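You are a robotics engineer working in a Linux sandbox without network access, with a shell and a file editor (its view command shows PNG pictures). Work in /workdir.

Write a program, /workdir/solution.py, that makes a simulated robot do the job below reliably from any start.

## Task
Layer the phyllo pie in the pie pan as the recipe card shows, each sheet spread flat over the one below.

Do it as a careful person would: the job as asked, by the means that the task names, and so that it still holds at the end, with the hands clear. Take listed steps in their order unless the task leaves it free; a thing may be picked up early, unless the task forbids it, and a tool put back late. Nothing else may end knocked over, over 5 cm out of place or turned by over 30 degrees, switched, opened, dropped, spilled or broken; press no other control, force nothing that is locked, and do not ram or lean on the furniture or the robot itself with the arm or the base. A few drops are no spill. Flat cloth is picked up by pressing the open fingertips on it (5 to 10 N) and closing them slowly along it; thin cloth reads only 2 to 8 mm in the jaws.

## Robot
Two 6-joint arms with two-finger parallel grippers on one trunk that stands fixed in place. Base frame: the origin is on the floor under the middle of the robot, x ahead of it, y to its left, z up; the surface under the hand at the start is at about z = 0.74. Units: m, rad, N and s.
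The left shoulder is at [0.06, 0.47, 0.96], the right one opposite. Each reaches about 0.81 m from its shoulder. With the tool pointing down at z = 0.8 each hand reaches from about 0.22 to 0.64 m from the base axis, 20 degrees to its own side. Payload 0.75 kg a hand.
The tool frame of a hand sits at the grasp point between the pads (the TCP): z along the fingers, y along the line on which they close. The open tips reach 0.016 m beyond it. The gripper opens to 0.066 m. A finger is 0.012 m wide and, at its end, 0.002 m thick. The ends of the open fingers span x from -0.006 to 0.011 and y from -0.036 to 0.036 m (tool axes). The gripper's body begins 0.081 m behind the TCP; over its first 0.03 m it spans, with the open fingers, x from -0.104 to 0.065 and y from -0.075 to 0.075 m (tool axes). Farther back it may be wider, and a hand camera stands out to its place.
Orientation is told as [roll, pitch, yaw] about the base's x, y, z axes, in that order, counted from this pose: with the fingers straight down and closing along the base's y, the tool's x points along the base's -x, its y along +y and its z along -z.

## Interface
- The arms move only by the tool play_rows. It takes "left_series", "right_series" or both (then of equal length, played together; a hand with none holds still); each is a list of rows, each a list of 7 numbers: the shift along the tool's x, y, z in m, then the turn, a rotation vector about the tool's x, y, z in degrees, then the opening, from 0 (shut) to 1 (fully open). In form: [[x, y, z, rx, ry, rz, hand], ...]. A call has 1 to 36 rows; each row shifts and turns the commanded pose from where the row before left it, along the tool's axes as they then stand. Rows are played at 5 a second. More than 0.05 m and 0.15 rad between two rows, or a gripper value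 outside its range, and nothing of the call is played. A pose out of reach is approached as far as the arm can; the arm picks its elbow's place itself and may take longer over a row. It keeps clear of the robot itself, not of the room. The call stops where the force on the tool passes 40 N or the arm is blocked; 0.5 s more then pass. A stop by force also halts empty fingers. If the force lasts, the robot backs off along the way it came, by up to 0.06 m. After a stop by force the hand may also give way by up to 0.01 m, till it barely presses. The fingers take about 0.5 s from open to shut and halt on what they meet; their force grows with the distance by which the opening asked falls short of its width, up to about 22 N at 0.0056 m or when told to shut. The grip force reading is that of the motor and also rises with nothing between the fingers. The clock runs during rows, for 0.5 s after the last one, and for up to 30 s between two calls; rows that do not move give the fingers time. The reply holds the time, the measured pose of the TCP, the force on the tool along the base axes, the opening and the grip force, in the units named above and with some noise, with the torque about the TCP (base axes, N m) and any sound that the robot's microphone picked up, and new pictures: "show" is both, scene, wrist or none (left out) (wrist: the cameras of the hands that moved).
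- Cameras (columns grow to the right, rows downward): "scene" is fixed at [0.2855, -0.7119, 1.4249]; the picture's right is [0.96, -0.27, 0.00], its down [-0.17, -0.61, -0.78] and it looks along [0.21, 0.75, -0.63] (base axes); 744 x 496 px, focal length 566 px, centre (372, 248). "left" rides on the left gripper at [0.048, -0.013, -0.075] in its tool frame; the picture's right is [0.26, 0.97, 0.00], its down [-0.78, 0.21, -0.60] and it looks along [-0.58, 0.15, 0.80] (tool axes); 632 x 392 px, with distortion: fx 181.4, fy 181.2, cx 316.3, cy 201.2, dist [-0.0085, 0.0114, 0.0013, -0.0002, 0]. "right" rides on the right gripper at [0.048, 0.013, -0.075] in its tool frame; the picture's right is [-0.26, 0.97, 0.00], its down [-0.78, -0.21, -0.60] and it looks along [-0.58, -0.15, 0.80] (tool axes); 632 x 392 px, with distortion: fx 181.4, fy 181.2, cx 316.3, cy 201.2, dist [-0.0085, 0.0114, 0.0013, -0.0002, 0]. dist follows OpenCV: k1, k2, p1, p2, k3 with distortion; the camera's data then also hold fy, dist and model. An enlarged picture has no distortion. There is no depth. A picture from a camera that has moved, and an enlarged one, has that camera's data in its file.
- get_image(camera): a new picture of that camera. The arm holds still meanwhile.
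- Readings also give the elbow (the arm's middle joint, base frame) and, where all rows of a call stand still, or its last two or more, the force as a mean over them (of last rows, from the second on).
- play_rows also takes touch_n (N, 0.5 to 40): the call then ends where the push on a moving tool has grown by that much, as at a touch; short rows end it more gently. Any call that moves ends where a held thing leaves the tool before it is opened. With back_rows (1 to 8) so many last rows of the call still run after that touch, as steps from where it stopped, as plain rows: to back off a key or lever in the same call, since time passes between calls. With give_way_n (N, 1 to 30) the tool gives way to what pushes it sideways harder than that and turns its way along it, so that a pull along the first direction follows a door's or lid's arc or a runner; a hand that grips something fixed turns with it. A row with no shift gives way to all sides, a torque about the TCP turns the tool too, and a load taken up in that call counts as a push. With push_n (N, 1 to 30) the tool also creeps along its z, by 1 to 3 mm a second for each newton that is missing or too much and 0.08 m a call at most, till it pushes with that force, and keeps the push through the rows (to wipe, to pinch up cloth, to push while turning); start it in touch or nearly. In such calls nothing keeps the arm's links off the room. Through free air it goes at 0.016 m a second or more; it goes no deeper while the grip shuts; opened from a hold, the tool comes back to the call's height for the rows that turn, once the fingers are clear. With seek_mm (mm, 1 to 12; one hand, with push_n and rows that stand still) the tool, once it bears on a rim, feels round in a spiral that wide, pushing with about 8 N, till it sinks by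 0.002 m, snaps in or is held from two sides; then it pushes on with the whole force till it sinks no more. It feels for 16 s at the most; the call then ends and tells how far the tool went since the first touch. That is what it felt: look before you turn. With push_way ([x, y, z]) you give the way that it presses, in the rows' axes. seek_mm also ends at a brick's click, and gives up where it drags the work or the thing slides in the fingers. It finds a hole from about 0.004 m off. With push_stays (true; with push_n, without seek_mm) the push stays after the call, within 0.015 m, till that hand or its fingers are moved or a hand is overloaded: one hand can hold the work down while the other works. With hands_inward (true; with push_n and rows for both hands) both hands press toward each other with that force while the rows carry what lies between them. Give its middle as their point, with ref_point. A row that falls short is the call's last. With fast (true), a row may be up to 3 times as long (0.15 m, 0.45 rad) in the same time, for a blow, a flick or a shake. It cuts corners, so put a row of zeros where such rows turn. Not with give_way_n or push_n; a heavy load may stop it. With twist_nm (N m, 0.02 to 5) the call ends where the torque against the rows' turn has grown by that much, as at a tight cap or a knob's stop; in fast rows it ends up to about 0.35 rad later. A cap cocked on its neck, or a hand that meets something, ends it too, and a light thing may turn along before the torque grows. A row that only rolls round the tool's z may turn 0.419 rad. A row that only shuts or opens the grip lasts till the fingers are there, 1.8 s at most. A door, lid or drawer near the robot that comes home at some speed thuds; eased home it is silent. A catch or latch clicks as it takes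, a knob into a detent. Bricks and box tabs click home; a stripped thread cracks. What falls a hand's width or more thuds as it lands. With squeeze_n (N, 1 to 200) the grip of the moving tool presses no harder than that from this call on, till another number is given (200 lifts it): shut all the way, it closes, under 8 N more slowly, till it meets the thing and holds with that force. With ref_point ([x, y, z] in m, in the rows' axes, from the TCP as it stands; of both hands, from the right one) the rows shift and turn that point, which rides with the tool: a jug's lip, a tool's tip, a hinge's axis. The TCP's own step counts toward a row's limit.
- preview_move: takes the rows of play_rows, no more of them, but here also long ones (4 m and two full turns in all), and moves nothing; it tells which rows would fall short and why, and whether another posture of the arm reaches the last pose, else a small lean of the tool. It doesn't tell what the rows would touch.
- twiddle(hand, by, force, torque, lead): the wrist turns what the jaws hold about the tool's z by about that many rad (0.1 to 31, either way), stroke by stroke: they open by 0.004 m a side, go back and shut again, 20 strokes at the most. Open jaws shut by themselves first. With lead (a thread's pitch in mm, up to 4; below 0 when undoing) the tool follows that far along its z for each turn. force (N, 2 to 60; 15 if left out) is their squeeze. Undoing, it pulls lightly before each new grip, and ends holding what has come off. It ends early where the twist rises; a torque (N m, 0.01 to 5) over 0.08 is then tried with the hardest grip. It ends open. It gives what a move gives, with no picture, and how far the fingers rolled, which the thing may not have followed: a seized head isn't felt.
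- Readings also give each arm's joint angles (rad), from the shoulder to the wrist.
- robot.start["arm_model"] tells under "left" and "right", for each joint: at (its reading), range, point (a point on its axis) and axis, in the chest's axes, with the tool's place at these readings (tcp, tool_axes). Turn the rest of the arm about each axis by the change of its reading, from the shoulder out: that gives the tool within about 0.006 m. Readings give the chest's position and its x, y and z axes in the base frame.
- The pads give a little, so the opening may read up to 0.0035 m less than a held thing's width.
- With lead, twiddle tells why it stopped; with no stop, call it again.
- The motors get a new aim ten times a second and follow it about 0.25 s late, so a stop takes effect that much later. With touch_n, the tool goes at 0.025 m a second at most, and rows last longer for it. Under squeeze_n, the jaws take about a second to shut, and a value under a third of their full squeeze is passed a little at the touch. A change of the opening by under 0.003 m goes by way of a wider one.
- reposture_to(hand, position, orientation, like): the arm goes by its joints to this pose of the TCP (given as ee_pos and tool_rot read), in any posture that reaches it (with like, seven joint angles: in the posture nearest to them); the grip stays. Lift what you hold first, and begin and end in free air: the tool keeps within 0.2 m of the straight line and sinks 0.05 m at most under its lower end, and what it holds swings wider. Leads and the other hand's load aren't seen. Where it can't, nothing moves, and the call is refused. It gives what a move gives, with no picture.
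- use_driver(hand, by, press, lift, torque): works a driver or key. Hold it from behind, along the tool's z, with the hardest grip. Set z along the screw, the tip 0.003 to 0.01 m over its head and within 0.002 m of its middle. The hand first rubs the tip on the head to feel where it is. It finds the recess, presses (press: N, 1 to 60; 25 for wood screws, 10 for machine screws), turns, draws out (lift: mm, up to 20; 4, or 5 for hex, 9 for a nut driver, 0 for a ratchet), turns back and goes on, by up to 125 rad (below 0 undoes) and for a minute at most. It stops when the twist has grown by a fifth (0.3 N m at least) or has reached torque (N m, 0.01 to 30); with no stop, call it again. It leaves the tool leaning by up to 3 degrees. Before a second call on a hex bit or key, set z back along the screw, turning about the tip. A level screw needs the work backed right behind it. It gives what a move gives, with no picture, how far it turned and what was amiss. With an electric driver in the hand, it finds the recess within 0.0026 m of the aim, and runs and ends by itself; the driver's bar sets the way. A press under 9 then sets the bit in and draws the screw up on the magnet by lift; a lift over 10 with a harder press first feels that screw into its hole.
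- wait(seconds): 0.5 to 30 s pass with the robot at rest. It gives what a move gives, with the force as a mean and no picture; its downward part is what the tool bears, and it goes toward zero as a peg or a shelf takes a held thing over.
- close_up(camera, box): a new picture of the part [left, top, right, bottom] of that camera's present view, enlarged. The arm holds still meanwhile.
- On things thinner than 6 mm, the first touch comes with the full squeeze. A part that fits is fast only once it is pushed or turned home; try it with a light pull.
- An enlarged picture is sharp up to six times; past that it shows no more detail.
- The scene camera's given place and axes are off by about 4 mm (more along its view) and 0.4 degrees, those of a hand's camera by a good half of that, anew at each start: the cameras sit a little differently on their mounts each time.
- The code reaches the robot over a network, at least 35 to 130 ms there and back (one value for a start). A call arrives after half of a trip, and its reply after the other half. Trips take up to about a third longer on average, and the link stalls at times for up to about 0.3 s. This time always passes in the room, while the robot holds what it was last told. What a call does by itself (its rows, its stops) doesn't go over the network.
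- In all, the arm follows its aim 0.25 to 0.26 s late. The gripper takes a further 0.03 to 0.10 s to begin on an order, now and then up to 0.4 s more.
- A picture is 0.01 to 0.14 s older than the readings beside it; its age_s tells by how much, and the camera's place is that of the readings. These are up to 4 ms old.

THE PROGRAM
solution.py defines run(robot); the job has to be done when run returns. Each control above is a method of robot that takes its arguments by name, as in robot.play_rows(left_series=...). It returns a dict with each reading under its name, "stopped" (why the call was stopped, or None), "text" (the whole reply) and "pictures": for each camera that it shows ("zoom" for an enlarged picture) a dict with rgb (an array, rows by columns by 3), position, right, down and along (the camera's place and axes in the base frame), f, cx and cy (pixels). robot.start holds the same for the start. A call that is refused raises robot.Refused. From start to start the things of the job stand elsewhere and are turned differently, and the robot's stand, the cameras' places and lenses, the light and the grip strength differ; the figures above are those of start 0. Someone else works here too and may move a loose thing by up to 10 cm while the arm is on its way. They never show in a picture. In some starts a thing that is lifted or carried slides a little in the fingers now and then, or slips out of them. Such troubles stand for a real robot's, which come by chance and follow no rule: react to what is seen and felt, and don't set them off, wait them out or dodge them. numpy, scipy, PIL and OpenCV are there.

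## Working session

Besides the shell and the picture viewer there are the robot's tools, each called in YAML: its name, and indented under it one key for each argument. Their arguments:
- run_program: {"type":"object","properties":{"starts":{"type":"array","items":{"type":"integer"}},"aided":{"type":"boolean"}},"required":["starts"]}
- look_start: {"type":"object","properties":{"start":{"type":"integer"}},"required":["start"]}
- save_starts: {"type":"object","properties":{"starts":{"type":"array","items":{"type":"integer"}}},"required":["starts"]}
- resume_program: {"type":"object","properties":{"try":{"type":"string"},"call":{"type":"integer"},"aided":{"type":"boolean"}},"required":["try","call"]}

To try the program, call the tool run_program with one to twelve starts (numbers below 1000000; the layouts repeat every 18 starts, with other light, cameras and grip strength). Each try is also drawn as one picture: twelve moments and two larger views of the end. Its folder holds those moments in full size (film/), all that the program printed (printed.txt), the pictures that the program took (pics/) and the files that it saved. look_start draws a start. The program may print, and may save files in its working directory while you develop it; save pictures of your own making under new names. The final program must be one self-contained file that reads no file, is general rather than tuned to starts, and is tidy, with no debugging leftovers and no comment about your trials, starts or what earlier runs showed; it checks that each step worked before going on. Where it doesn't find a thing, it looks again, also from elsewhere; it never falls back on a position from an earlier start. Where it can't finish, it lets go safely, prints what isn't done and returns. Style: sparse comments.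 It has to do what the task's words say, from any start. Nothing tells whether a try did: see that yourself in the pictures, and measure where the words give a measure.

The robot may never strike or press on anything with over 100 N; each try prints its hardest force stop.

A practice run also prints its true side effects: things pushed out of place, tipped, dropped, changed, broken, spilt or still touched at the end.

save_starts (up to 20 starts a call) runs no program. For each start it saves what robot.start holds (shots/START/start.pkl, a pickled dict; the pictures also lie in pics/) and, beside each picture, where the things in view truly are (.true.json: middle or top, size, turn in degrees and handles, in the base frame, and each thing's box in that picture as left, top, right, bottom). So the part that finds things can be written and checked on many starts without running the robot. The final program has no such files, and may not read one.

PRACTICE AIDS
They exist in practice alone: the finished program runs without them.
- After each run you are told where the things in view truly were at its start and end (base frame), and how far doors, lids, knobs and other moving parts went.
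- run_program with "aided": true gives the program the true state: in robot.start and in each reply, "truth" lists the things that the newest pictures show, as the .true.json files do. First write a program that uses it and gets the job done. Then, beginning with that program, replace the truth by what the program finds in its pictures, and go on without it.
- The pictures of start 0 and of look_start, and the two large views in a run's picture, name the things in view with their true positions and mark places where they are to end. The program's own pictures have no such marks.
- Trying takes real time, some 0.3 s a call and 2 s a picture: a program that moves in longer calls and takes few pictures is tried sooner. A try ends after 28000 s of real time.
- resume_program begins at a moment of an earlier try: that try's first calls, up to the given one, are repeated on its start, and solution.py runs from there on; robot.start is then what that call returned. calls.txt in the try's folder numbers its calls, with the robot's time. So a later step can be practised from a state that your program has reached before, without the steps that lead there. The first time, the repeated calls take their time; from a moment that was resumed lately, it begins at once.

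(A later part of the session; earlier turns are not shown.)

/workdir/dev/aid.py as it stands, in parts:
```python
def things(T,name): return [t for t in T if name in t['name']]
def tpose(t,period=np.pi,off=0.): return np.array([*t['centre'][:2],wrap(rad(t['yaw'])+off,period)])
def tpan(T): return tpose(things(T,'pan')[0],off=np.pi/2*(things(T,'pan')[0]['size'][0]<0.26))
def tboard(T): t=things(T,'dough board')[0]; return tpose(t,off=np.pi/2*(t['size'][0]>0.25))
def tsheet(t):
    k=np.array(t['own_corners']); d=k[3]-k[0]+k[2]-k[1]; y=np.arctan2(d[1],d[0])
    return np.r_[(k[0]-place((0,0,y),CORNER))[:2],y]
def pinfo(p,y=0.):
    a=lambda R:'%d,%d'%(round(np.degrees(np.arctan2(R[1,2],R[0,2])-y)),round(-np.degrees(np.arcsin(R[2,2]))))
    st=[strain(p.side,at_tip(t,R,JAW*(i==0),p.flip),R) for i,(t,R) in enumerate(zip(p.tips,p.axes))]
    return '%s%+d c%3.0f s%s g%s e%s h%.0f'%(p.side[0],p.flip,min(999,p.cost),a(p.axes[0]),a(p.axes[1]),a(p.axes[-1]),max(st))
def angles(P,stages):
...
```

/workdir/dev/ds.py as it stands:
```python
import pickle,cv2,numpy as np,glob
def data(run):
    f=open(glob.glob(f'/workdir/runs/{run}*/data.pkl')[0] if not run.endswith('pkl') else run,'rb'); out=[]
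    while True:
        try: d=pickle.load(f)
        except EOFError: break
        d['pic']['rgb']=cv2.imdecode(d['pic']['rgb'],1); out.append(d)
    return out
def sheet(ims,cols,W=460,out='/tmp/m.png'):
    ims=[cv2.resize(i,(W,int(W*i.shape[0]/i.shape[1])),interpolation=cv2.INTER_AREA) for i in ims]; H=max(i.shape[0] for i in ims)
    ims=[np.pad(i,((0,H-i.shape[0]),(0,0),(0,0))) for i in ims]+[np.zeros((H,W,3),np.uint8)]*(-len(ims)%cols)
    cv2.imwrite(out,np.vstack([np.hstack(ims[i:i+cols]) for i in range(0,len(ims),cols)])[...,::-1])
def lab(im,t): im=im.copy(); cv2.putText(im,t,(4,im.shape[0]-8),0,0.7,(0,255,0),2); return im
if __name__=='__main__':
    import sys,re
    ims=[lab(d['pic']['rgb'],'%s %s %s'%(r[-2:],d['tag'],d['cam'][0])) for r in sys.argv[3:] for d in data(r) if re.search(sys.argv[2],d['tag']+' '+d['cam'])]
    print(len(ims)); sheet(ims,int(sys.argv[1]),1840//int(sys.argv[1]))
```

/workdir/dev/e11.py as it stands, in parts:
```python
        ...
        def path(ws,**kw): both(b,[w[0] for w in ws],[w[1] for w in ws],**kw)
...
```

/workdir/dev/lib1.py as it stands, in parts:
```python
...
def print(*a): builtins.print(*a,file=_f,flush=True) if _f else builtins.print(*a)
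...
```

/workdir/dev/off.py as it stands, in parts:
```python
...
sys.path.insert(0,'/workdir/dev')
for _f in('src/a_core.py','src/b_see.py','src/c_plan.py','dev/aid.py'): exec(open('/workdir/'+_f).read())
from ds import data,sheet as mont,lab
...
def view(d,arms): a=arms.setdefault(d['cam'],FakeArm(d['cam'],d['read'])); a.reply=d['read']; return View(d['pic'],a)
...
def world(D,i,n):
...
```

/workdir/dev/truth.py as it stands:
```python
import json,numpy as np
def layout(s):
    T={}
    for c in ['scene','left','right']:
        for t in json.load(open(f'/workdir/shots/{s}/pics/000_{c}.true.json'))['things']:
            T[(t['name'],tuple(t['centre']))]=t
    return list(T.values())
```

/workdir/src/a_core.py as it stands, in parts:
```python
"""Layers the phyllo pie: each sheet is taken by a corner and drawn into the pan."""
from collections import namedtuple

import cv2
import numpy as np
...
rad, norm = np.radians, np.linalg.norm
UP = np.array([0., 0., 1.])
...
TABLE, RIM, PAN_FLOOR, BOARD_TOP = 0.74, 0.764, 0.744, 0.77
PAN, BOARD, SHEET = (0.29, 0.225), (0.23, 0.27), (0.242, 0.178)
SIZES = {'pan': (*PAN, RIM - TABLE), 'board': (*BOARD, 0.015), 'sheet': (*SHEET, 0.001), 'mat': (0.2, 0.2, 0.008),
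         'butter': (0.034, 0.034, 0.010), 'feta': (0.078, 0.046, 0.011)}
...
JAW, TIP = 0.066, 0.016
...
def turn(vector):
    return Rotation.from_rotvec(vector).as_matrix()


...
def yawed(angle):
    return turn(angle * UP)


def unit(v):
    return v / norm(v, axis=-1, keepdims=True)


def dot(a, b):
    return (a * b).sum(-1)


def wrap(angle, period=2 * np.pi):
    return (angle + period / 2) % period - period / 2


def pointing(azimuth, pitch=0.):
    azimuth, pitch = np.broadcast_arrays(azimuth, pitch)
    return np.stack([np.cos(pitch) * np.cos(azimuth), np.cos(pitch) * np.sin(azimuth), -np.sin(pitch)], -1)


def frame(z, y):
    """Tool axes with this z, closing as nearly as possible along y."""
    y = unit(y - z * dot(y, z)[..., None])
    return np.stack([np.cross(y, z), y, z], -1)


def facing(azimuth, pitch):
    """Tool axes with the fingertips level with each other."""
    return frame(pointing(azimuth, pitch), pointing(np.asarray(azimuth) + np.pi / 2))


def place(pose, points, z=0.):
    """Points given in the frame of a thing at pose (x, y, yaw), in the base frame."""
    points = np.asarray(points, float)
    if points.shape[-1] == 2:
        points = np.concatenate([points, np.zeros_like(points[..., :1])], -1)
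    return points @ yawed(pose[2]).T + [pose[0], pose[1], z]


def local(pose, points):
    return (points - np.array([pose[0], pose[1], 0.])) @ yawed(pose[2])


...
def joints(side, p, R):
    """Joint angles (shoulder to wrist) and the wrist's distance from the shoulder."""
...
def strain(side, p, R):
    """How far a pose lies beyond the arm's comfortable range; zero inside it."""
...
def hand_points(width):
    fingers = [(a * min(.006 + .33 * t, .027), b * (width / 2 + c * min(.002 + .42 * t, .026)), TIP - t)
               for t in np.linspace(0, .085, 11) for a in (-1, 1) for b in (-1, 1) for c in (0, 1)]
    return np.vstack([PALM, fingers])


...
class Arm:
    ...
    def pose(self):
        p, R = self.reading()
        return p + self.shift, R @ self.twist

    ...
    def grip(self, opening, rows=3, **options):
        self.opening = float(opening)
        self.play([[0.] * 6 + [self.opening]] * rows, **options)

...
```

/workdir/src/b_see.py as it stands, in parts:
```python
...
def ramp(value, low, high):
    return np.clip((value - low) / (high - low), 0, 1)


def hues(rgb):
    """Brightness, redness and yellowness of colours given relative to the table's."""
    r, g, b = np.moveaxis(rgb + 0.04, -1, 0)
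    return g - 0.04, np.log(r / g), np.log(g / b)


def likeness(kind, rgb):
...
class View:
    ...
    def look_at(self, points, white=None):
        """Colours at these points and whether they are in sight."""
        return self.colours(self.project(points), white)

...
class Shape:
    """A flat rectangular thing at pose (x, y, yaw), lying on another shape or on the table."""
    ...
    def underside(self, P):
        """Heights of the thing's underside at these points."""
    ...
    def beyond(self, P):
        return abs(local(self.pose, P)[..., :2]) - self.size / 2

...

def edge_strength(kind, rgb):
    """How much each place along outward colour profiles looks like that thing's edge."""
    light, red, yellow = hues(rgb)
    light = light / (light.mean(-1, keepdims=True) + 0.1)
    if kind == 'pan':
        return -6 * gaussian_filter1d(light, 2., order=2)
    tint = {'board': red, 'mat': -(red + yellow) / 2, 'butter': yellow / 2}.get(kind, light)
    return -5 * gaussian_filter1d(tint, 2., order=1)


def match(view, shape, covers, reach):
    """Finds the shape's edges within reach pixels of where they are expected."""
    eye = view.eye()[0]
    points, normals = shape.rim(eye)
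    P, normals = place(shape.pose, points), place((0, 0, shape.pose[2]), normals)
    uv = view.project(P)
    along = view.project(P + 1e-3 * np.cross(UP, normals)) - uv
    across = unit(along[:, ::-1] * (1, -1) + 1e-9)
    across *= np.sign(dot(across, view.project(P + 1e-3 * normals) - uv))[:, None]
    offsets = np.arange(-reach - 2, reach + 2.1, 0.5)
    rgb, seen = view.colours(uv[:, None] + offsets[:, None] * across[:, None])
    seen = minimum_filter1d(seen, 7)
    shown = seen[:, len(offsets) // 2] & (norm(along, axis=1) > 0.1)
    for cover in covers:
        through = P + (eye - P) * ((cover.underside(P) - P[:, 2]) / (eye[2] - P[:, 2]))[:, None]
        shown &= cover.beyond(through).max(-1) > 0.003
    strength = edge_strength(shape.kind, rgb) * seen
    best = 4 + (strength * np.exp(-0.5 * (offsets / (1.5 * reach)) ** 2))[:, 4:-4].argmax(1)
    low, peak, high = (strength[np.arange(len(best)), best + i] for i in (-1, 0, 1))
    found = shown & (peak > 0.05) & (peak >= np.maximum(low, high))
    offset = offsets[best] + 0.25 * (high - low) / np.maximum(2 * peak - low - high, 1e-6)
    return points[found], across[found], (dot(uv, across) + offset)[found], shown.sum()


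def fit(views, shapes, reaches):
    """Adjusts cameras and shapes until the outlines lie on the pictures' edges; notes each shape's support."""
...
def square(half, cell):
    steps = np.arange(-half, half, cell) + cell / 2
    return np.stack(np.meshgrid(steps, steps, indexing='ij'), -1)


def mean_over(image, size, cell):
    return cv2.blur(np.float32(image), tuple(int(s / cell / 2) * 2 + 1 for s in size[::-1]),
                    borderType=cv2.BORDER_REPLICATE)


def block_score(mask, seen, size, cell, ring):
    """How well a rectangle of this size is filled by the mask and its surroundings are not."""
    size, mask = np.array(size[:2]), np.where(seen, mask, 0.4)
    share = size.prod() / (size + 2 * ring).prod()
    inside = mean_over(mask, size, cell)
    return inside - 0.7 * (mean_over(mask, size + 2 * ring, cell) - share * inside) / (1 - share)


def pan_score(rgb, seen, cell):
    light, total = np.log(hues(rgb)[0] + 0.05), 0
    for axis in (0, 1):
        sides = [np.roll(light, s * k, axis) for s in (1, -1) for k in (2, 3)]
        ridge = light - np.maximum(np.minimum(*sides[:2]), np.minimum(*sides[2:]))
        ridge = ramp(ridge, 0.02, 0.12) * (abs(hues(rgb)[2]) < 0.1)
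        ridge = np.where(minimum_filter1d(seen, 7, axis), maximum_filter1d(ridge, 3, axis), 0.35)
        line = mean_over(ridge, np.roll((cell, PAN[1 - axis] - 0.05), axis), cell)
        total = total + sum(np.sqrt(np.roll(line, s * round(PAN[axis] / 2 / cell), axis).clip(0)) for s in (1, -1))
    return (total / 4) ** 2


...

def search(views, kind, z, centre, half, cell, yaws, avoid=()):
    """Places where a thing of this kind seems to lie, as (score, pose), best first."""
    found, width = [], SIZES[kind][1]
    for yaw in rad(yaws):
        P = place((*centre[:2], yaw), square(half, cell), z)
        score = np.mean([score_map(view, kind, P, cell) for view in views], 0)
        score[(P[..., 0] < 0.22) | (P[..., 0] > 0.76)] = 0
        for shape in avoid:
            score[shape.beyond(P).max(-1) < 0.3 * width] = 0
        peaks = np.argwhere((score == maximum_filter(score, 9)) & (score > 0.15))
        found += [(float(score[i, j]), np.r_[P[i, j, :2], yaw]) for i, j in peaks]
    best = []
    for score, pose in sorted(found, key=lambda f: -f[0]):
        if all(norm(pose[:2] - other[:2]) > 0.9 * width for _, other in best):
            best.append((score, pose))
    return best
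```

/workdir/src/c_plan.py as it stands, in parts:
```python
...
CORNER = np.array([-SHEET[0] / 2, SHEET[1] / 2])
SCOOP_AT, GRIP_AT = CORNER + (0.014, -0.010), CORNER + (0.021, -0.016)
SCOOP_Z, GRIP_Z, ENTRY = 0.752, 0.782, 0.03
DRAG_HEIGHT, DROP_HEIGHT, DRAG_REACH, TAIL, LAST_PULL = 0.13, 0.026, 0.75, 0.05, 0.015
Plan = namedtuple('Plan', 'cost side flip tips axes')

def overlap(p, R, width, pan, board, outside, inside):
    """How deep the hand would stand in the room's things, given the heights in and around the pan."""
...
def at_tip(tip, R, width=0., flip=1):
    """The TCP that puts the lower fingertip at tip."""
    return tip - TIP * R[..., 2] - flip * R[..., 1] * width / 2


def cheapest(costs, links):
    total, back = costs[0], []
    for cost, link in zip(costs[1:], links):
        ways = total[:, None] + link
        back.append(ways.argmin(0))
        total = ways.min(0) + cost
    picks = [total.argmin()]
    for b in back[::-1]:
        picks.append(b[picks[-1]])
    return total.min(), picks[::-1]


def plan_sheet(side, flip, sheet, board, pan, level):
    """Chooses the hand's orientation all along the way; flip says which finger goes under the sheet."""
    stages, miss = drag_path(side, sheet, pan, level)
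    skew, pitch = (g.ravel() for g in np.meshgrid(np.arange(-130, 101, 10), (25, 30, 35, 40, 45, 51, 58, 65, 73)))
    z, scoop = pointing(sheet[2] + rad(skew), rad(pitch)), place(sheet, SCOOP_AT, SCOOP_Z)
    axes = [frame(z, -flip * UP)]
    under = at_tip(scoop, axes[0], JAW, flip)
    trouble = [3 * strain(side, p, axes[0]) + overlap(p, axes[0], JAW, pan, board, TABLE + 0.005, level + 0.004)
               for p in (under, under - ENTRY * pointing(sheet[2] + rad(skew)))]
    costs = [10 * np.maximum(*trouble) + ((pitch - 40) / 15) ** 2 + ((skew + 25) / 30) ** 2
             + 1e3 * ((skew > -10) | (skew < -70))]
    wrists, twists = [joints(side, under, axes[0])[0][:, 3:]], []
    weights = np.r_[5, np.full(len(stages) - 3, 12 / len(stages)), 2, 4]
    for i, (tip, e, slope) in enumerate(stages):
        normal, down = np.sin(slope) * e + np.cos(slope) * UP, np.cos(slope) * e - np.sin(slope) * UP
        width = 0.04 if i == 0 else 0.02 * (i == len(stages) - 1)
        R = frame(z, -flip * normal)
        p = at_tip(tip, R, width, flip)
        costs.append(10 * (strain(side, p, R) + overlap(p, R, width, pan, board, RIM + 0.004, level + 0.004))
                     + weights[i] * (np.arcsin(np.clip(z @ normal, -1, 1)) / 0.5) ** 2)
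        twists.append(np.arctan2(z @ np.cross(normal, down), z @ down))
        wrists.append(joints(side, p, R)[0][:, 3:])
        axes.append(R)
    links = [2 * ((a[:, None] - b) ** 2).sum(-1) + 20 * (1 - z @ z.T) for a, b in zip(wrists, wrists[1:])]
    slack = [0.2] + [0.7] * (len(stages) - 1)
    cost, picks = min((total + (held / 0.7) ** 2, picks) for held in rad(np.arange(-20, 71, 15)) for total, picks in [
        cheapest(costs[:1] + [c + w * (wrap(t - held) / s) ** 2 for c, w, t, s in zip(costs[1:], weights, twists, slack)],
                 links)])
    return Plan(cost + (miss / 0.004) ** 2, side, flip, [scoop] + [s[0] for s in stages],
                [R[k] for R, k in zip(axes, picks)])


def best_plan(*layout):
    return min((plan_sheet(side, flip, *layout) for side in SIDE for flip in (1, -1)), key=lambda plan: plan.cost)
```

```bash
cd /workdir && python dev/s1.py 020_start18 020_start23 020_start31 >/dev/null; cat > /tmp/a.py <<'E'
exec(open('/workdir/dev/off.py').read())
ims=[]
for n in (18,31,23):
    D=data('020_start%d'%n); ds={d['cam']:d for d in D if d['tag']=='survey0'}; arms={}; T=world(D,2,n)
    V=[view(ds[c],arms) for c in('left','right')]; L,R=V
    sb,pb=search([R],'board',BOARD_TOP,(0.48,-0.2),0.42,0.006,range(-30,31,6))[0]
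    sm,pm=search([L],'mat',TABLE+0.008,(0.48,0.3),0.36,0.006,range(-45,45,6))[0]
    board,mat=Shape('board',pb),Shape('mat',pm)
    fit(V,[board,mat],(25,14,8,4))
    for v in V:
        p=tpan(T); P=place(p,square(0.2,0.001)[:,40:-40],RIM); rgb,seen=v.look_at(P); im=np.uint8(np.clip(rgb*150,0,255))
        cv2.rectangle(im,(160-112,200-145),(160+112,200+145),(255,0,0),1); ims.append(im[::-1,::-1])
mont(ims,6,310)
E
python /tmp/a.py
```

```text
(no output)
```

View /tmp/m.png

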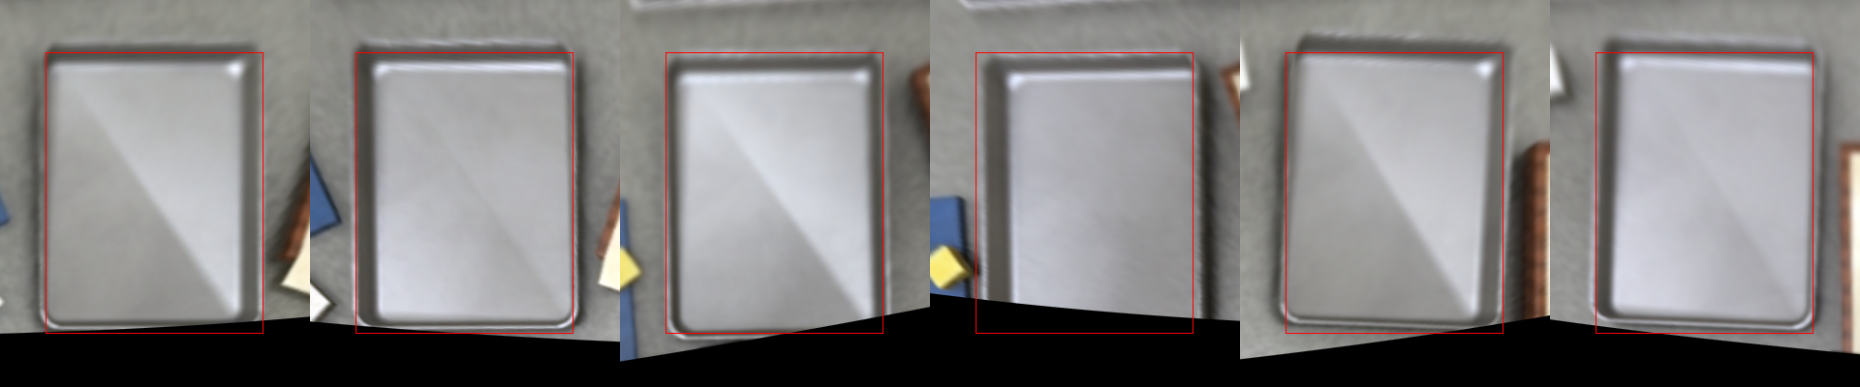

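```bash
cd /workdir && python - <<'E'
s=open('src/b_see.py').read()
i=s.index("def pan_score("); j=s.index("def search(")
s=s[:i]+'''def pan_score(views, P, yaw, cell):
    """How well the pan's four dark inner walls show around each point."""
    sights = [(view.eye()[0], *view.look_at(P)) for view in views]
    total = 0
    for axis, sign in ((0, 1), (0, -1), (1, 1), (1, -1)):
        walls, weights = 0.03, 0.1
        for eye, rgb, seen in sights:
            light, red, yellow = hues(rgb)
            inside = np.roll(light, sign * round(0.006 / cell), axis)
            wall = ramp(light / (inside + 0.01), 1.05, 1.25) * ramp(inside, 1., 0.8) * (abs(red + yellow) < 0.25)
            seen = minimum_filter1d(seen, 5, axis) & wall_shows(P, sign * yawed(yaw)[:, axis], eye)
            walls, weights = walls + maximum_filter1d(wall, 3, axis) * seen, weights + seen
        line = mean_over(walls / weights, np.roll((cell, PAN[1 - axis] - 0.05), axis), cell)
        total = total + np.sqrt(np.roll(line, -sign * round(PAN[axis] / 2 / cell), axis).clip(0))
    return (total / 4) ** 2


def score_map(view, kind, P, cell):
    rgb, seen = view.look_at(P)
    if kind != 'board':
        return block_score(likeness(kind, rgb), seen, SIZES[kind], cell, SIZES[kind][1] / 6)
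    wood = likeness(kind, rgb) * seen
    return (block_score(np.maximum(wood, likeness('sheet', rgb)), seen, BOARD, cell, 0.03)
            * ramp(mean_over(wood, BOARD, cell), -0.02, 0.03))


'''+s[j:]
s=s.replace("""        score = np.mean([score_map(view, kind, P, cell) for view in views], 0)
""","""        score = (pan_score(views, P, yaw, cell) if kind == 'pan'
                 else np.max([score_map(view, kind, P, cell) for view in views], 0))
""")
s=s.replace("""    light = light / (light.mean(-1, keepdims=True) + 0.1)
    if kind == 'pan':
        return -6 * gaussian_filter1d(light, 2., order=2)
""","""    if kind == 'pan':
        return 5 * gaussian_filter1d(light, 1.5, order=1) * ramp(gaussian_filter1d(light, 1.5), 1.1, 0.9)
    light = light / (light.mean(-1, keepdims=True) + 0.1)
""")
s=s.replace("""def edge_strength(""","""def wall_shows(P, outward, eye):
    return dot(outward, eye - P) < 0.2 * (eye[2] - RIM)


def edge_strength(""")
s=s.replace("""    for cover in covers:
""","""    if shape.kind == 'pan':
        shown &= wall_shows(P, normals, eye)
    for cover in covers:
""")
open('src/b_see.py','w').write(s)
s=open('src/a_core.py').read()
s=s.replace("'pan': (*PAN, RIM - TABLE)","'pan': (0.284, 0.219, RIM - TABLE)")
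open('src/a_core.py','w').write(s)
E
python dev/s1.py 020_start18 020_start23 020_start28 020_start31
```

```text
18 survey0 b 10,0,1.1 p 11,3,-1.0 9,4,0.6 sc ['0.75', '0.40'] sup ['0.84', '0.80', '0.71', '0.86', '0.95'] [ 2.2 -1.1 -1.9] [ 0.7 -1.   3.4] 1.0s
18 laid0 b 10,0,1.0 p 11,3,-1.0 10,4,0.3 sc ['0.75', '0.36'] sup ['0.72', '0.74', '0.51', '0.85', '0.93'] [ 2.3 -1.2 -2. ] [ 0.7 -1.1  3.3] 1.0s
23 survey0 b 3,0,-1.1 p 8,-2,-6.0 12,0,-1.6 sc ['0.75', '0.34'] sup ['0.89', '0.76', '0.97', '0.68', '0.81'] [-2.   2.6  1.7] [-0.4 -0.2 -0.5] 1.0s
23 laid0 b 4,-1,-0.9 p 15,-2,-2.0 13,0,-1.6 sc ['0.62', '0.35'] sup ['0.89', '0.74', '0.92', '0.71', '0.81'] [-2.   2.6  1.8] [-0.6 -0.3 -0.4] 1.0s
23 laid1 b 3,-1,-1.1 p 8,-2,-6.0 11,-1,-2.0 sc ['0.59', '0.35'] sup ['0.87', '0.80', '0.92', '0.82', '0.73'] [-2.   2.6  1.7] [-0.6 -0.3 -0.4] 1.0s
23 laid2 b 5,-1,-1.2 p 8,-2,-6.0 12,-1,-1.4 sc ['0.61', '0.36'] sup ['0.95', '0.78', '0.92', '0.83', '0.79'] [-2.1  2.4  1.7] [-0.6 -0.4 -0.5] 1.1s
28 survey0 b 4,2,0.7 p 3,3,1.0 1,5,1.5 sc ['0.76', '0.41'] sup ['0.81', '0.78', '0.69', '0.80', '0.94'] [ 1.7 -2.7  0.2] [ 1.   0.6 -0.6] 1.0s
28 laid0 b 8,0,0.8 p 6,5,1.0 3,5,1.5 sc ['0.72', '0.41'] sup ['0.83', '0.81', '0.75', '0.80', '0.95'] [ 1.7 -2.9  0.2] [ 0.9  0.3 -0.5] 1.0s
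31 survey0 b 3,1,0.9 p -1,-5,2.0 -4,0,1.6 sc ['0.77', '0.41'] sup ['0.79', '0.73', '0.67', '0.72', '0.94'] [2.  0.7 1.8] [ 1.1  3.2 -1. ] 1.0s
```

```bash
cd /workdir && cat dev/t10.py && python - <<'E'
s=open('src/c_plan.py').read()
s=s.replace("""SCOOP_AT, GRIP_AT = CORNER + (0.014, -0.010), CORNER + (0.021, -0.016)
SCOOP_Z, GRIP_Z, ENTRY = 0.752, 0.782, 0.03
""","""GRIP_AT, GRIP_Z, BITE, ENTRY = CORNER + (0.018, -0.016), 0.782, 0.019, 0.025
""")
s=s.replace("Plan = namedtuple('Plan', 'cost side flip tips axes')","Plan = namedtuple('Plan', 'cost side flip axes')")
s=s.replace("""def cheapest(""",'''def scoop_path(sheet, z):
    """The lower fingertip before the overhanging corner, under it, raising it and ready to grip."""
    e, slope = unit(z * (1, 1, 0)), -z[..., 2:]
    x, y = np.moveaxis(e @ yawed(sheet[2]), -1, 0)[:2]
    edge = place(sheet, CORNER + (0.010, -0.010)) - 0.010 * e / np.maximum(x, -y)[..., None]
    low = np.maximum(0.763 - BITE * slope, TABLE + 0.007) * UP
    under = edge + BITE * np.sqrt(1 - slope ** 2) * e
    return (edge - ENTRY * e + low, under + low, under + 0.002 * e + 0.766 * UP, edge + (BITE + 0.003) * e + GRIP_Z * UP)


def cheapest(''')
i=s.index("    skew, pitch = (g.ravel()"); j=s.index("    weights = np.r_[5")
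s=s[:i]+'''    skew, pitch = (g.ravel() for g in np.meshgrid(np.arange(-130, 101, 10), (25, 30, 35, 40, 45, 51, 58, 65, 73)))
    z = pointing(sheet[2] + rad(skew), rad(pitch))
    axes = [frame(z, -flip * UP)]
    before, under = (at_tip(tip, axes[0], JAW, flip) for tip in scoop_path(sheet, z)[:2])
    trouble = [3 * strain(side, p, axes[0]) + overlap(p, axes[0], JAW, pan, board, TABLE + 0.005, level + 0.004)
               for p in (before, under)]
    costs = [10 * np.maximum(*trouble) + ((pitch - 38) / 10) ** 2 + ((skew + 30) / 30) ** 2
             + 1e3 * ((skew > -10) | (skew < -100) | (pitch > 60))]
    wrists, twists = [joints(side, under, axes[0])[0][:, 3:]], []
'''+s[j:]
s=s.replace("""    return Plan(cost + (miss / 0.004) ** 2, side, flip, [scoop] + [s[0] for s in stages],
                [R[k] for R, k in zip(axes, picks)])
""","""    return Plan(cost + (miss / 0.004) ** 2, side, flip, [R[k] for R, k in zip(axes, picks)])
""")
open('src/c_plan.py','w').write(s)
E
cat > dev/t10.py <<'E'
import sys,time
sys.path.insert(0,'/workdir/dev')
for f in('src/a_core.py','src/c_plan.py','dev/aid.py'): exec(open('/workdir/'+f).read())
from truth import layout
from multiprocessing import Pool
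def one(n):
    T=layout(n); S=sorted(things(T,'sheet'),key=lambda t:-local(tboard(T),np.array(t['centre']))[1]); out=[]
    for i in (0,1,2):
        sh=tsheet(S[i]); out.append(pinfo(best_plan(sh,tboard(T),tpan(T),0.744+0.005*i),sh[2]))
    c=place(tsheet(S[0]),CORNER)
    return '%2d (%.2f,%.2f,%3d) '%(n,c[0],c[1],np.degrees(sh[2]))+' | '.join(out)
with Pool(2) as p: print('\n'.join(p.map(one,list(map(int,sys.argv[1:])) or range(18))))
E
python - <<'E'
s=open('/workdir/dev/aid.py').read()
s=s.replace("""    st=[strain(p.side,at_tip(t,R,JAW*(i==0),p.flip),R) for i,(t,R) in enumerate(zip(p.tips,p.axes))]
""","").replace(""" e%s h%.0f'%""",""" e%s'%""").replace(",max(st))",")")
open('/workdir/dev/aid.py','w').write(s)
E
time OMP_NUM_THREADS=1 python dev/t10.py
```

```text
import sys,time
sys.path.insert(0,'/workdir/dev')
for f in('src/a_core.py','src/c_plan.py','dev/aid.py'): exec(open('/workdir/'+f).read())
from truth import layout
for n in map(int,sys.argv[1:]):
    T=layout(n); S=sorted(things(T,'sheet'),key=lambda t:-t['centre'][1])
    print('%2d'%n,' | '.join(pinfo(best_plan(tsheet(S[i]),tboard(T),tpan(T),0.744+0.006*i),tsheet(S[i])[2]) for i in range(len(S))))
for p,az,pi in (((.3,.25,1.15),-10,70),((.3,.25,1.2),-10,60),((.34,.22,1.15),-15,65),((.3,.2,1.1),-15,70)):
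    R=facing(rad(az),rad(pi)); q,r=joints('left',np.array(p),R); print(p,np.degrees(q).round(),r.round(2))
 0 (0.36,-0.14,-18) r+1 c 84 s-10,58 g0,45 e20,40 | r+1 c 11 s-10,35 g10,30 e30,35 | r+1 c 11 s-10,35 g10,30 e30,35
 1 (0.29,-0.07,-12) l+1 c 29 s-40,58 g-50,51 e-50,45 | l+1 c 13 s-70,45 g-70,40 e-60,35 | l+1 c 13 s-70,40 g-70,40 e-60,35
 2 (0.40,-0.20,-20) r+1 c 13 s-10,58 g0,45 e20,40 | r+1 c  6 s-10,35 g-10,30 e20,35 | r+1 c  7 s-10,35 g-10,30 e20,35
 3 (0.36,-0.27, 17) r+1 c 12 s-10,35 g-10,35 e-20,40 | r+1 c 11 s-10,40 g-10,35 e-20,35 | r+1 c 12 s-20,40 g-10,45 e-20,35
 4 (0.31,-0.11,  7) l+1 c 12 s-50,51 g-50,51 e-70,40 | l+1 c 12 s-60,45 g-50,45 e-70,35 | l+1 c 23 s-60,40 g-60,40 e-80,35
 5 (0.26,-0.21,  2) r-1 c 61 s-70,58 g-30,65 e-20,40 | r+1 c 54 s-80,58 g-30,65 e-20,35 | r+1 c 28 s-80,58 g-50,58 e-30,45
 6 (0.38,-0.11,-23) r+1 c 33 s-10,58 g0,45 e30,51 | l-1 c 10 s-20,45 g-10,40 e20,51 | r+1 c 13 s-10,35 g10,30 e50,45
 7 (0.31,-0.20, 16) r+1 c 19 s-60,45 g-30,40 e-10,40 | r+1 c 17 s-50,45 g-10,40 e-10,40 | r+1 c 13 s-10,51 g-10,40 e-10,35
 8 (0.41,-0.19, -3) r-1 c  8 s-10,35 g-10,35 e0,40 | r-1 c  7 s-10,35 g-10,35 e0,35 | r+1 c  7 s-10,35 g-10,35 e0,35
 9 (0.34,-0.09,-12) l-1 c 13 s-10,51 g0,45 e10,40 | l+1 c 14 s-40,45 g-40,45 e-50,40 | l+1 c 16 s-40,45 g-40,45 e-50,40
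10 (0.41,-0.07,-18) l-1 c 11 s-20,40 g-10,35 e10,40 | l-1 c 13 s-20,40 g-10,35 e10,35 | l+1 c 18 s-40,45 g-40,40 e-40,40
11 (0.37,-0.21, 14) r+1 c 10 s-10,35 g-10,35 e-10,40 | r+1 c 10 s-10,35 g-10,35 e-10,35 | r+1 c  9 s-10,35 g-10,35 e-10,35
12 (0.33,-0.02,-14) l-1 c 33 s-10,58 g-20,51 e-20,58 | l+1 c 14 s-50,58 g-50,51 e-50,35 | l+1 c 11 s-30,51 g-40,45 e-50,35
13 (0.32,-0.07, 15) l-1 c 14 s-20,58 g-10,40 e-20,40 | l-1 c 11 s-30,45 g-30,40 e-30,45 | l+1 c 11 s-50,51 g-50,51 e-70,35
14 (0.34,-0.09, -6) l-1 c 11 s-20,45 g-10,40 e-10,40 | l+1 c 12 s-40,45 g-40,45 e-60,40 | l+1 c 14 s-50,45 g-40,45 e-60,40
15 (0.28,-0.17, 13) r+1 c 40 s-80,58 g0,58 e10,40 | r+1 c 33 s-70,58 g0,58 e10,35 | r+1 c 29 s-60,58 g-10,51 e10,35
16 (0.29,-0.11,  0) l+1 c 17 s-60,51 g-50,51 e-60,40 | l+1 c 15 s-60,45 g-50,45 e-60,35 | l+1 c 18 s-70,45 g-50,45 e-60,35
17 (0.31,-0.24, -5) r+1 c  6 s-30,51 g-20,45 e-20,40 | r+1 c  5 s-40,40 g-30,35 e-20,40 | r+1 c  6 s-40,45 g-30,40 e-20,40
real	0m46.260s
user	0m54.385s
sys	0m33.575s
```

```bash
cd /workdir && python - <<'E'
s=open('src/c_plan.py').read()
s=s.replace("Plan = namedtuple('Plan', 'cost side flip axes')","Plan = namedtuple('Plan', 'cost side flip tips axes')")
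s=s.replace("""    return Plan(cost + (miss / 0.004) ** 2, side, flip, [R[k] for R, k in zip(axes, picks)])
""","""    return Plan(cost + (miss / 0.004) ** 2, side, flip, [stage[0] for stage in stages],
                [R[k] for R, k in zip(axes, picks)])
""")
s=s.replace("def plan_sheet(side, flip, sheet, board, pan, level):","def plan_sheet(side, flip, sheet, board, pan, level, keep=None):")
s=s.replace("""1e3 * ((skew > -10) | (skew < -100) | (pitch > 60))]
""","""1e3 * ((skew > 10) | (skew < -100) | (pitch > 60))]
    if keep is not None:
        costs[0] += 2e3 * (1 - z @ keep)
""")
s+='''

def filling_grips(item, others, pan, board, goal):
    """Ways to take a filling and set it down flat at goal, as (cost, width, take, put), best first."""
    middle = place(item.pose, (0, 0))
    supports = [shape for shape in others if shape.kind == 'mat']
    found = []
    for quarter in range(0, 4, 1 if item.kind == 'butter' else 2):
        azimuth = item.pose[2] + quarter * np.pi / 2
        sides = np.outer((1, -1), pointing(azimuth + np.pi / 2))
        for width, pitch in product(item.size[1] + np.array([0.02, 0.012]), rad(np.arange(40, 91, 5))):
            low = item.underside(middle + sides * item.size[1] / 2)
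            for shape in supports:
                over = shape.beyond(middle + sides * width / 2).max(-1) < 0.008
                low = np.maximum(low, np.where(over, TABLE + shape.thickness, 0))
            roll = np.arctan2(low[0] - low[1], width)
            R = turn(roll * pointing(azimuth)) @ facing(azimuth, pitch)
            tip = middle + (low.mean() + 0.002 + 0.004 * np.cos(pitch)) * UP + 0.005 * np.cos(pitch) * pointing(azimuth)
            p = at_tip(tip, R)
            hand = p + hand_points(width) @ R.T
            cost = (np.pi / 2 - pitch) ** 2 * 4 + 100 * (JAW - width) + 10 * strain('left', p, R)
            cost += 10 * overlap(p, R, width, pan, board, TABLE - 0.01, PAN_FLOOR) + 3 * strain('left', p + 0.08 * UP, R)
            for shape in others:
                if shape not in supports:
                    close = hand[:, 2] < shape.underside(hand) + shape.thickness + 0.003
                    cost += 4e3 * (0.004 - shape.beyond(hand[close]).max(-1)).max(initial=0)
            turns = pan[2] + rad(np.arange(-180, 180, 15))
            Rs = facing(turns, pitch)
            ps = at_tip(goal + (0.003 + 0.004 * np.cos(pitch)) * UP + 0.005 * np.cos(pitch) * pointing(turns), Rs)
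            costs = (10 * strain('left', ps, Rs) + 3 * strain('left', ps + 0.07 * UP, Rs)
                     + 10 * overlap(ps, Rs, width, pan, board, TABLE, PAN_FLOOR - 0.01)
                     + 2 * wrap(turns - pan[2], np.pi / 2) ** 2
                     + 0.3 * ((joints('left', ps, Rs)[0] - joints('left', p, R)[0])[:, 3:] ** 2).sum(1))
            best = costs.argmin()
            found.append((cost + costs[best], width, (p, R), (ps[best], Rs[best])))
    return sorted(found, key=lambda grip: grip[0])
'''
open('src/c_plan.py','w').write(s)
s=open('src/a_core.py').read()
s=s.replace("from collections import namedtuple\n","from collections import namedtuple\nfrom itertools import product\n")
open('src/a_core.py','w').write(s)
E
cat > dev/t12.py <<'E'
exec(open('/workdir/dev/off.py').read())
for n in range(18):
    T=layout(n); pan,board=tpan(T),tboard(T)
    if n==0: print([(t['name'],t['size']) for t in T])
    m=[t for t in T if abs(t['size'][0]-0.2)<0.005 and abs(t['size'][1]-0.2)<0.005][0]
    mat=Shape('mat',tpose(m))
    it=[Shape(k,tpose(t,off=np.pi/2*(t['size'][0]<t['size'][1])),mat) for k in('butter','feta') for t in things(T,k)]
    out=[]
    for j,x in enumerate(it):
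        others=[mat]+[o for o in it if o is not x and (x.kind=='butter' or o.kind=='feta')]
        r=[]
        for s in(1,-1):
            c,w,(p,R),(q,Q)=filling_grips(x,others,pan,board,place(pan,(0.05*s,0),0.745+0.011*(j>1)))[0]
            r.append('%3.0f/%d'%(c,np.degrees(np.arcsin(-R[2,2]))+.5))
        out.append('%s(%.2f,%.2f) %s w%d'%(x.kind[0],*x.pose[:2],' '.join(r),w*1e3))
    print('%2d'%n,' | '.join(out))
E
time python dev/t12.py; OMP_NUM_THREADS=1 python dev/t10.py 0 2 5 6 7 12 15
```

```text
 0 (0.36,-0.14,-18) r-1 c 15 s10,51 g10,35 e30,40 | r+1 c 10 s0,35 g10,30 e30,35 | r+1 c 11 s0,40 g10,30 e30,35
 2 (0.40,-0.20,-20) r+1 c  8 s0,45 g0,40 e20,40 | r+1 c  6 s-10,35 g-10,30 e20,35 | r+1 c  7 s-10,35 g-10,30 e20,35
 5 (0.26,-0.21,  2) r-1 c 61 s-70,58 g-30,65 e-20,40 | r+1 c 54 s-80,58 g-30,65 e-20,35 | r+1 c 28 s-80,58 g-50,58 e-30,45
 6 (0.38,-0.11,-23) r+1 c 13 s10,40 g10,30 e50,45 | l-1 c 10 s-20,45 g-10,40 e20,51 | r+1 c 13 s0,35 g10,30 e50,45
 7 (0.31,-0.20, 16) r+1 c 19 s-60,45 g-30,40 e-10,40 | r-1 c 16 s10,51 g0,40 e-10,45 | r+1 c 13 s-10,51 g-10,40 e-10,35
12 (0.33,-0.02,-14) l-1 c 17 s0,51 g0,45 e-20,58 | l+1 c 14 s-50,58 g-50,51 e-50,35 | l+1 c 11 s-30,51 g-40,45 e-50,35
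15 (0.28,-0.17, 13) r+1 c 40 s-80,58 g0,58 e10,40 | r+1 c 33 s-70,58 g0,58 e10,35 | r+1 c 29 s-60,58 g-10,51 e10,35Traceback (most recent call last):
  File "/workdir/dev/t12.py", line 4, in <module>
    if n==0: print([(t['name'],t['size']) for t in T])
                               ~^^^^^^^^
KeyError: 'size'

real	0m0.682s
user	0m0.574s
sys	0m0.108s
```

```bash
cd /workdir && sed -i "s/^    T=layout(n); pan/    T=[t for t in layout(n) if 'size' in t]; pan/" dev/t12.py && time python dev/t12.py
```

```text
[('butter pat', [0.034, 0.034, 0.01]), ('butter pat', [0.034, 0.034, 0.01]), ('feta slice', [0.046, 0.078, 0.011]), ('feta slice', [0.046, 0.078, 0.011]), ('pie pan', [0.225, 0.29, 0.024]), ('filling board', [0.2, 0.2, 0.008]), ('dough board', [0.27, 0.23, 0.03])]
 0 b(0.55,0.22)   2/65   1/85 w54 | b(0.59,0.32)   2/64   1/80 w54 | f(0.33,0.19)  10/70   0/85 w66 | f(0.31,0.29)   2/60   0/85 w66
 1 b(0.51,0.25)   1/90   1/90 w54 | b(0.46,0.52)   1/84   1/84 w54 | f(0.35,0.40)   0/90   0/90 w66 | f(0.34,0.51)   0/90   0/90 w66
 2 b(0.30,0.28)   4/60   2/80 w54 | b(0.56,0.14)   3/60   1/80 w54 | f(0.36,0.15)   2/60   0/75 w66 | f(0.43,0.34)   2/65   0/79 w66Traceback (most recent call last):
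  File "/workdir/dev/t12.py", line 5, in <module>
    m=[t for t in T if abs(t['size'][0]-0.2)<0.005 and abs(t['size'][1]-0.2)<0.005][0]
      ~~~~~~~~~~~~~~~~~~~~~~~~~~~~~~~~~~~~~~~~~~~~~~~~~~~~~~~~~~~~~~~~~~~~~~~~~~~~~^^^
IndexError: list index out of range

real	0m4.043s
user	0m3.943s
sys	0m0.280s
```

```bash
cd /workdir && sed -i "s/^    m=\[t for t in T if abs.*/    m=(things(T,'filling board')+[dict(centre=[2,2,0],yaw=0)])[0]/; /if n==0: print/d" dev/t12.py && time python dev/t12.py
```

```text
 0 b(0.55,0.22)   2/65   1/85 w54 | b(0.59,0.32)   2/64   1/80 w54 | f(0.33,0.19)  10/70   0/85 w66 | f(0.31,0.29)   2/60   0/85 w66
 1 b(0.51,0.25)   1/90   1/90 w54 | b(0.46,0.52)   1/84   1/84 w54 | f(0.35,0.40)   0/90   0/90 w66 | f(0.34,0.51)   0/90   0/90 w66
 2 b(0.30,0.28)   4/60   2/80 w54 | b(0.56,0.14)   3/60   1/80 w54 | f(0.36,0.15)   2/60   0/75 w66 | f(0.43,0.34)   2/65   0/79 w66
 3 b(0.62,0.33)   5/45   2/70 w54 | b(0.52,0.26)   5/45   2/70 w54 | f(0.62,0.24)   3/45   1/65 w66 | f(0.36,0.30)   9/50   1/70 w66
 4 b(0.50,0.25)   1/85   1/90 w54 | b(0.53,0.30)   1/85   1/90 w54 | f(0.57,0.42)   0/85   0/90 w66 | f(0.31,0.31)   0/85   0/88 w66
 5 b(0.28,0.14)   5/55   2/75 w54 | b(0.58,0.34)   4/55   2/75 w54 | f(0.32,0.29)   3/50   1/70 w66 | f(0.58,0.14)   2/50   0/75 w66
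 6 b(0.44,0.46)   1/90   1/90 w54 | b(0.34,0.23)   1/90   1/90 w54 | f(0.51,0.34)   0/90   0/90 w66 | f(0.31,0.33)   0/90   0/90 w66
 7 b(0.36,0.25)   2/85   1/90 w54 | b(0.49,0.26)   1/85   1/90 w54 | f(0.44,0.48)   0/85   0/90 w66 | f(0.65,0.34) 104/64 104/64 w66
 8 b(0.36,0.19)   5/45   2/69 w54 | b(0.41,0.13)   5/45   2/70 w54 | f(0.40,0.35)  55/45   3/74 w66 | f(0.53,0.31)   5/45   1/70 w66
 9 b(0.42,0.29)   2/70   1/90 w54 | b(0.34,0.45)   3/70   1/87 w54 | f(0.56,0.41)   1/69   0/83 w66 | f(0.54,0.29)   1/70   0/90 w66
10 b(0.45,0.28)   2/70   1/90 w54 | b(0.60,0.29)   2/70   1/90 w54 | f(0.56,0.39)   1/65   0/86 w66 | f(0.37,0.49)   3/65   0/86 w66
11 b(0.55,0.42)   2/70   1/90 w54 | b(0.57,0.33)   2/70   1/90 w54 | f(0.34,0.30)   1/70   0/90 w66 | f(0.44,0.23)   1/70   0/90 w66
12 b(0.36,0.54)   1/90   1/90 w54 | b(0.27,0.29)   1/90   1/90 w54 | f(0.44,0.56)   0/90   0/90 w66 | f(0.42,0.34)   0/87   0/87 w66
13 b(0.39,0.33)   1/90   1/90 w54 | b(0.38,0.54)   1/82   1/82 w54 | f(0.31,0.43)   0/90   0/90 w66 | f(0.43,0.43)   0/90   0/90 w66
14 b(0.39,0.44)   2/70   1/90 w54 | b(0.58,0.40)   2/70   1/90 w54 | f(0.67,0.37)   2/54   2/54 w66 | f(0.44,0.30)   1/75   0/87 w66
15 b(0.60,0.35)   1/84   1/87 w54 | b(0.31,0.34)   2/85   1/90 w54 | f(0.41,0.36)   0/85   0/90 w66 | f(0.53,0.26)   0/85   0/90 w66
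16 b(0.31,0.50)   2/80   1/90 w54 | b(0.60,0.25)   2/70   2/70 w54 | f(0.45,0.49)   0/79   0/85 w66 | f(0.31,0.26)   0/80   0/89 w66
17 b(0.50,0.11)   3/55   1/78 w54 | b(0.35,0.17)   3/55   2/80 w54 | f(0.48,0.37)   3/60   1/74 w66 | f(0.62,0.34)   2/60   0/74 w66
real	0m20.888s
user	0m19.646s
sys	0m1.415s
```

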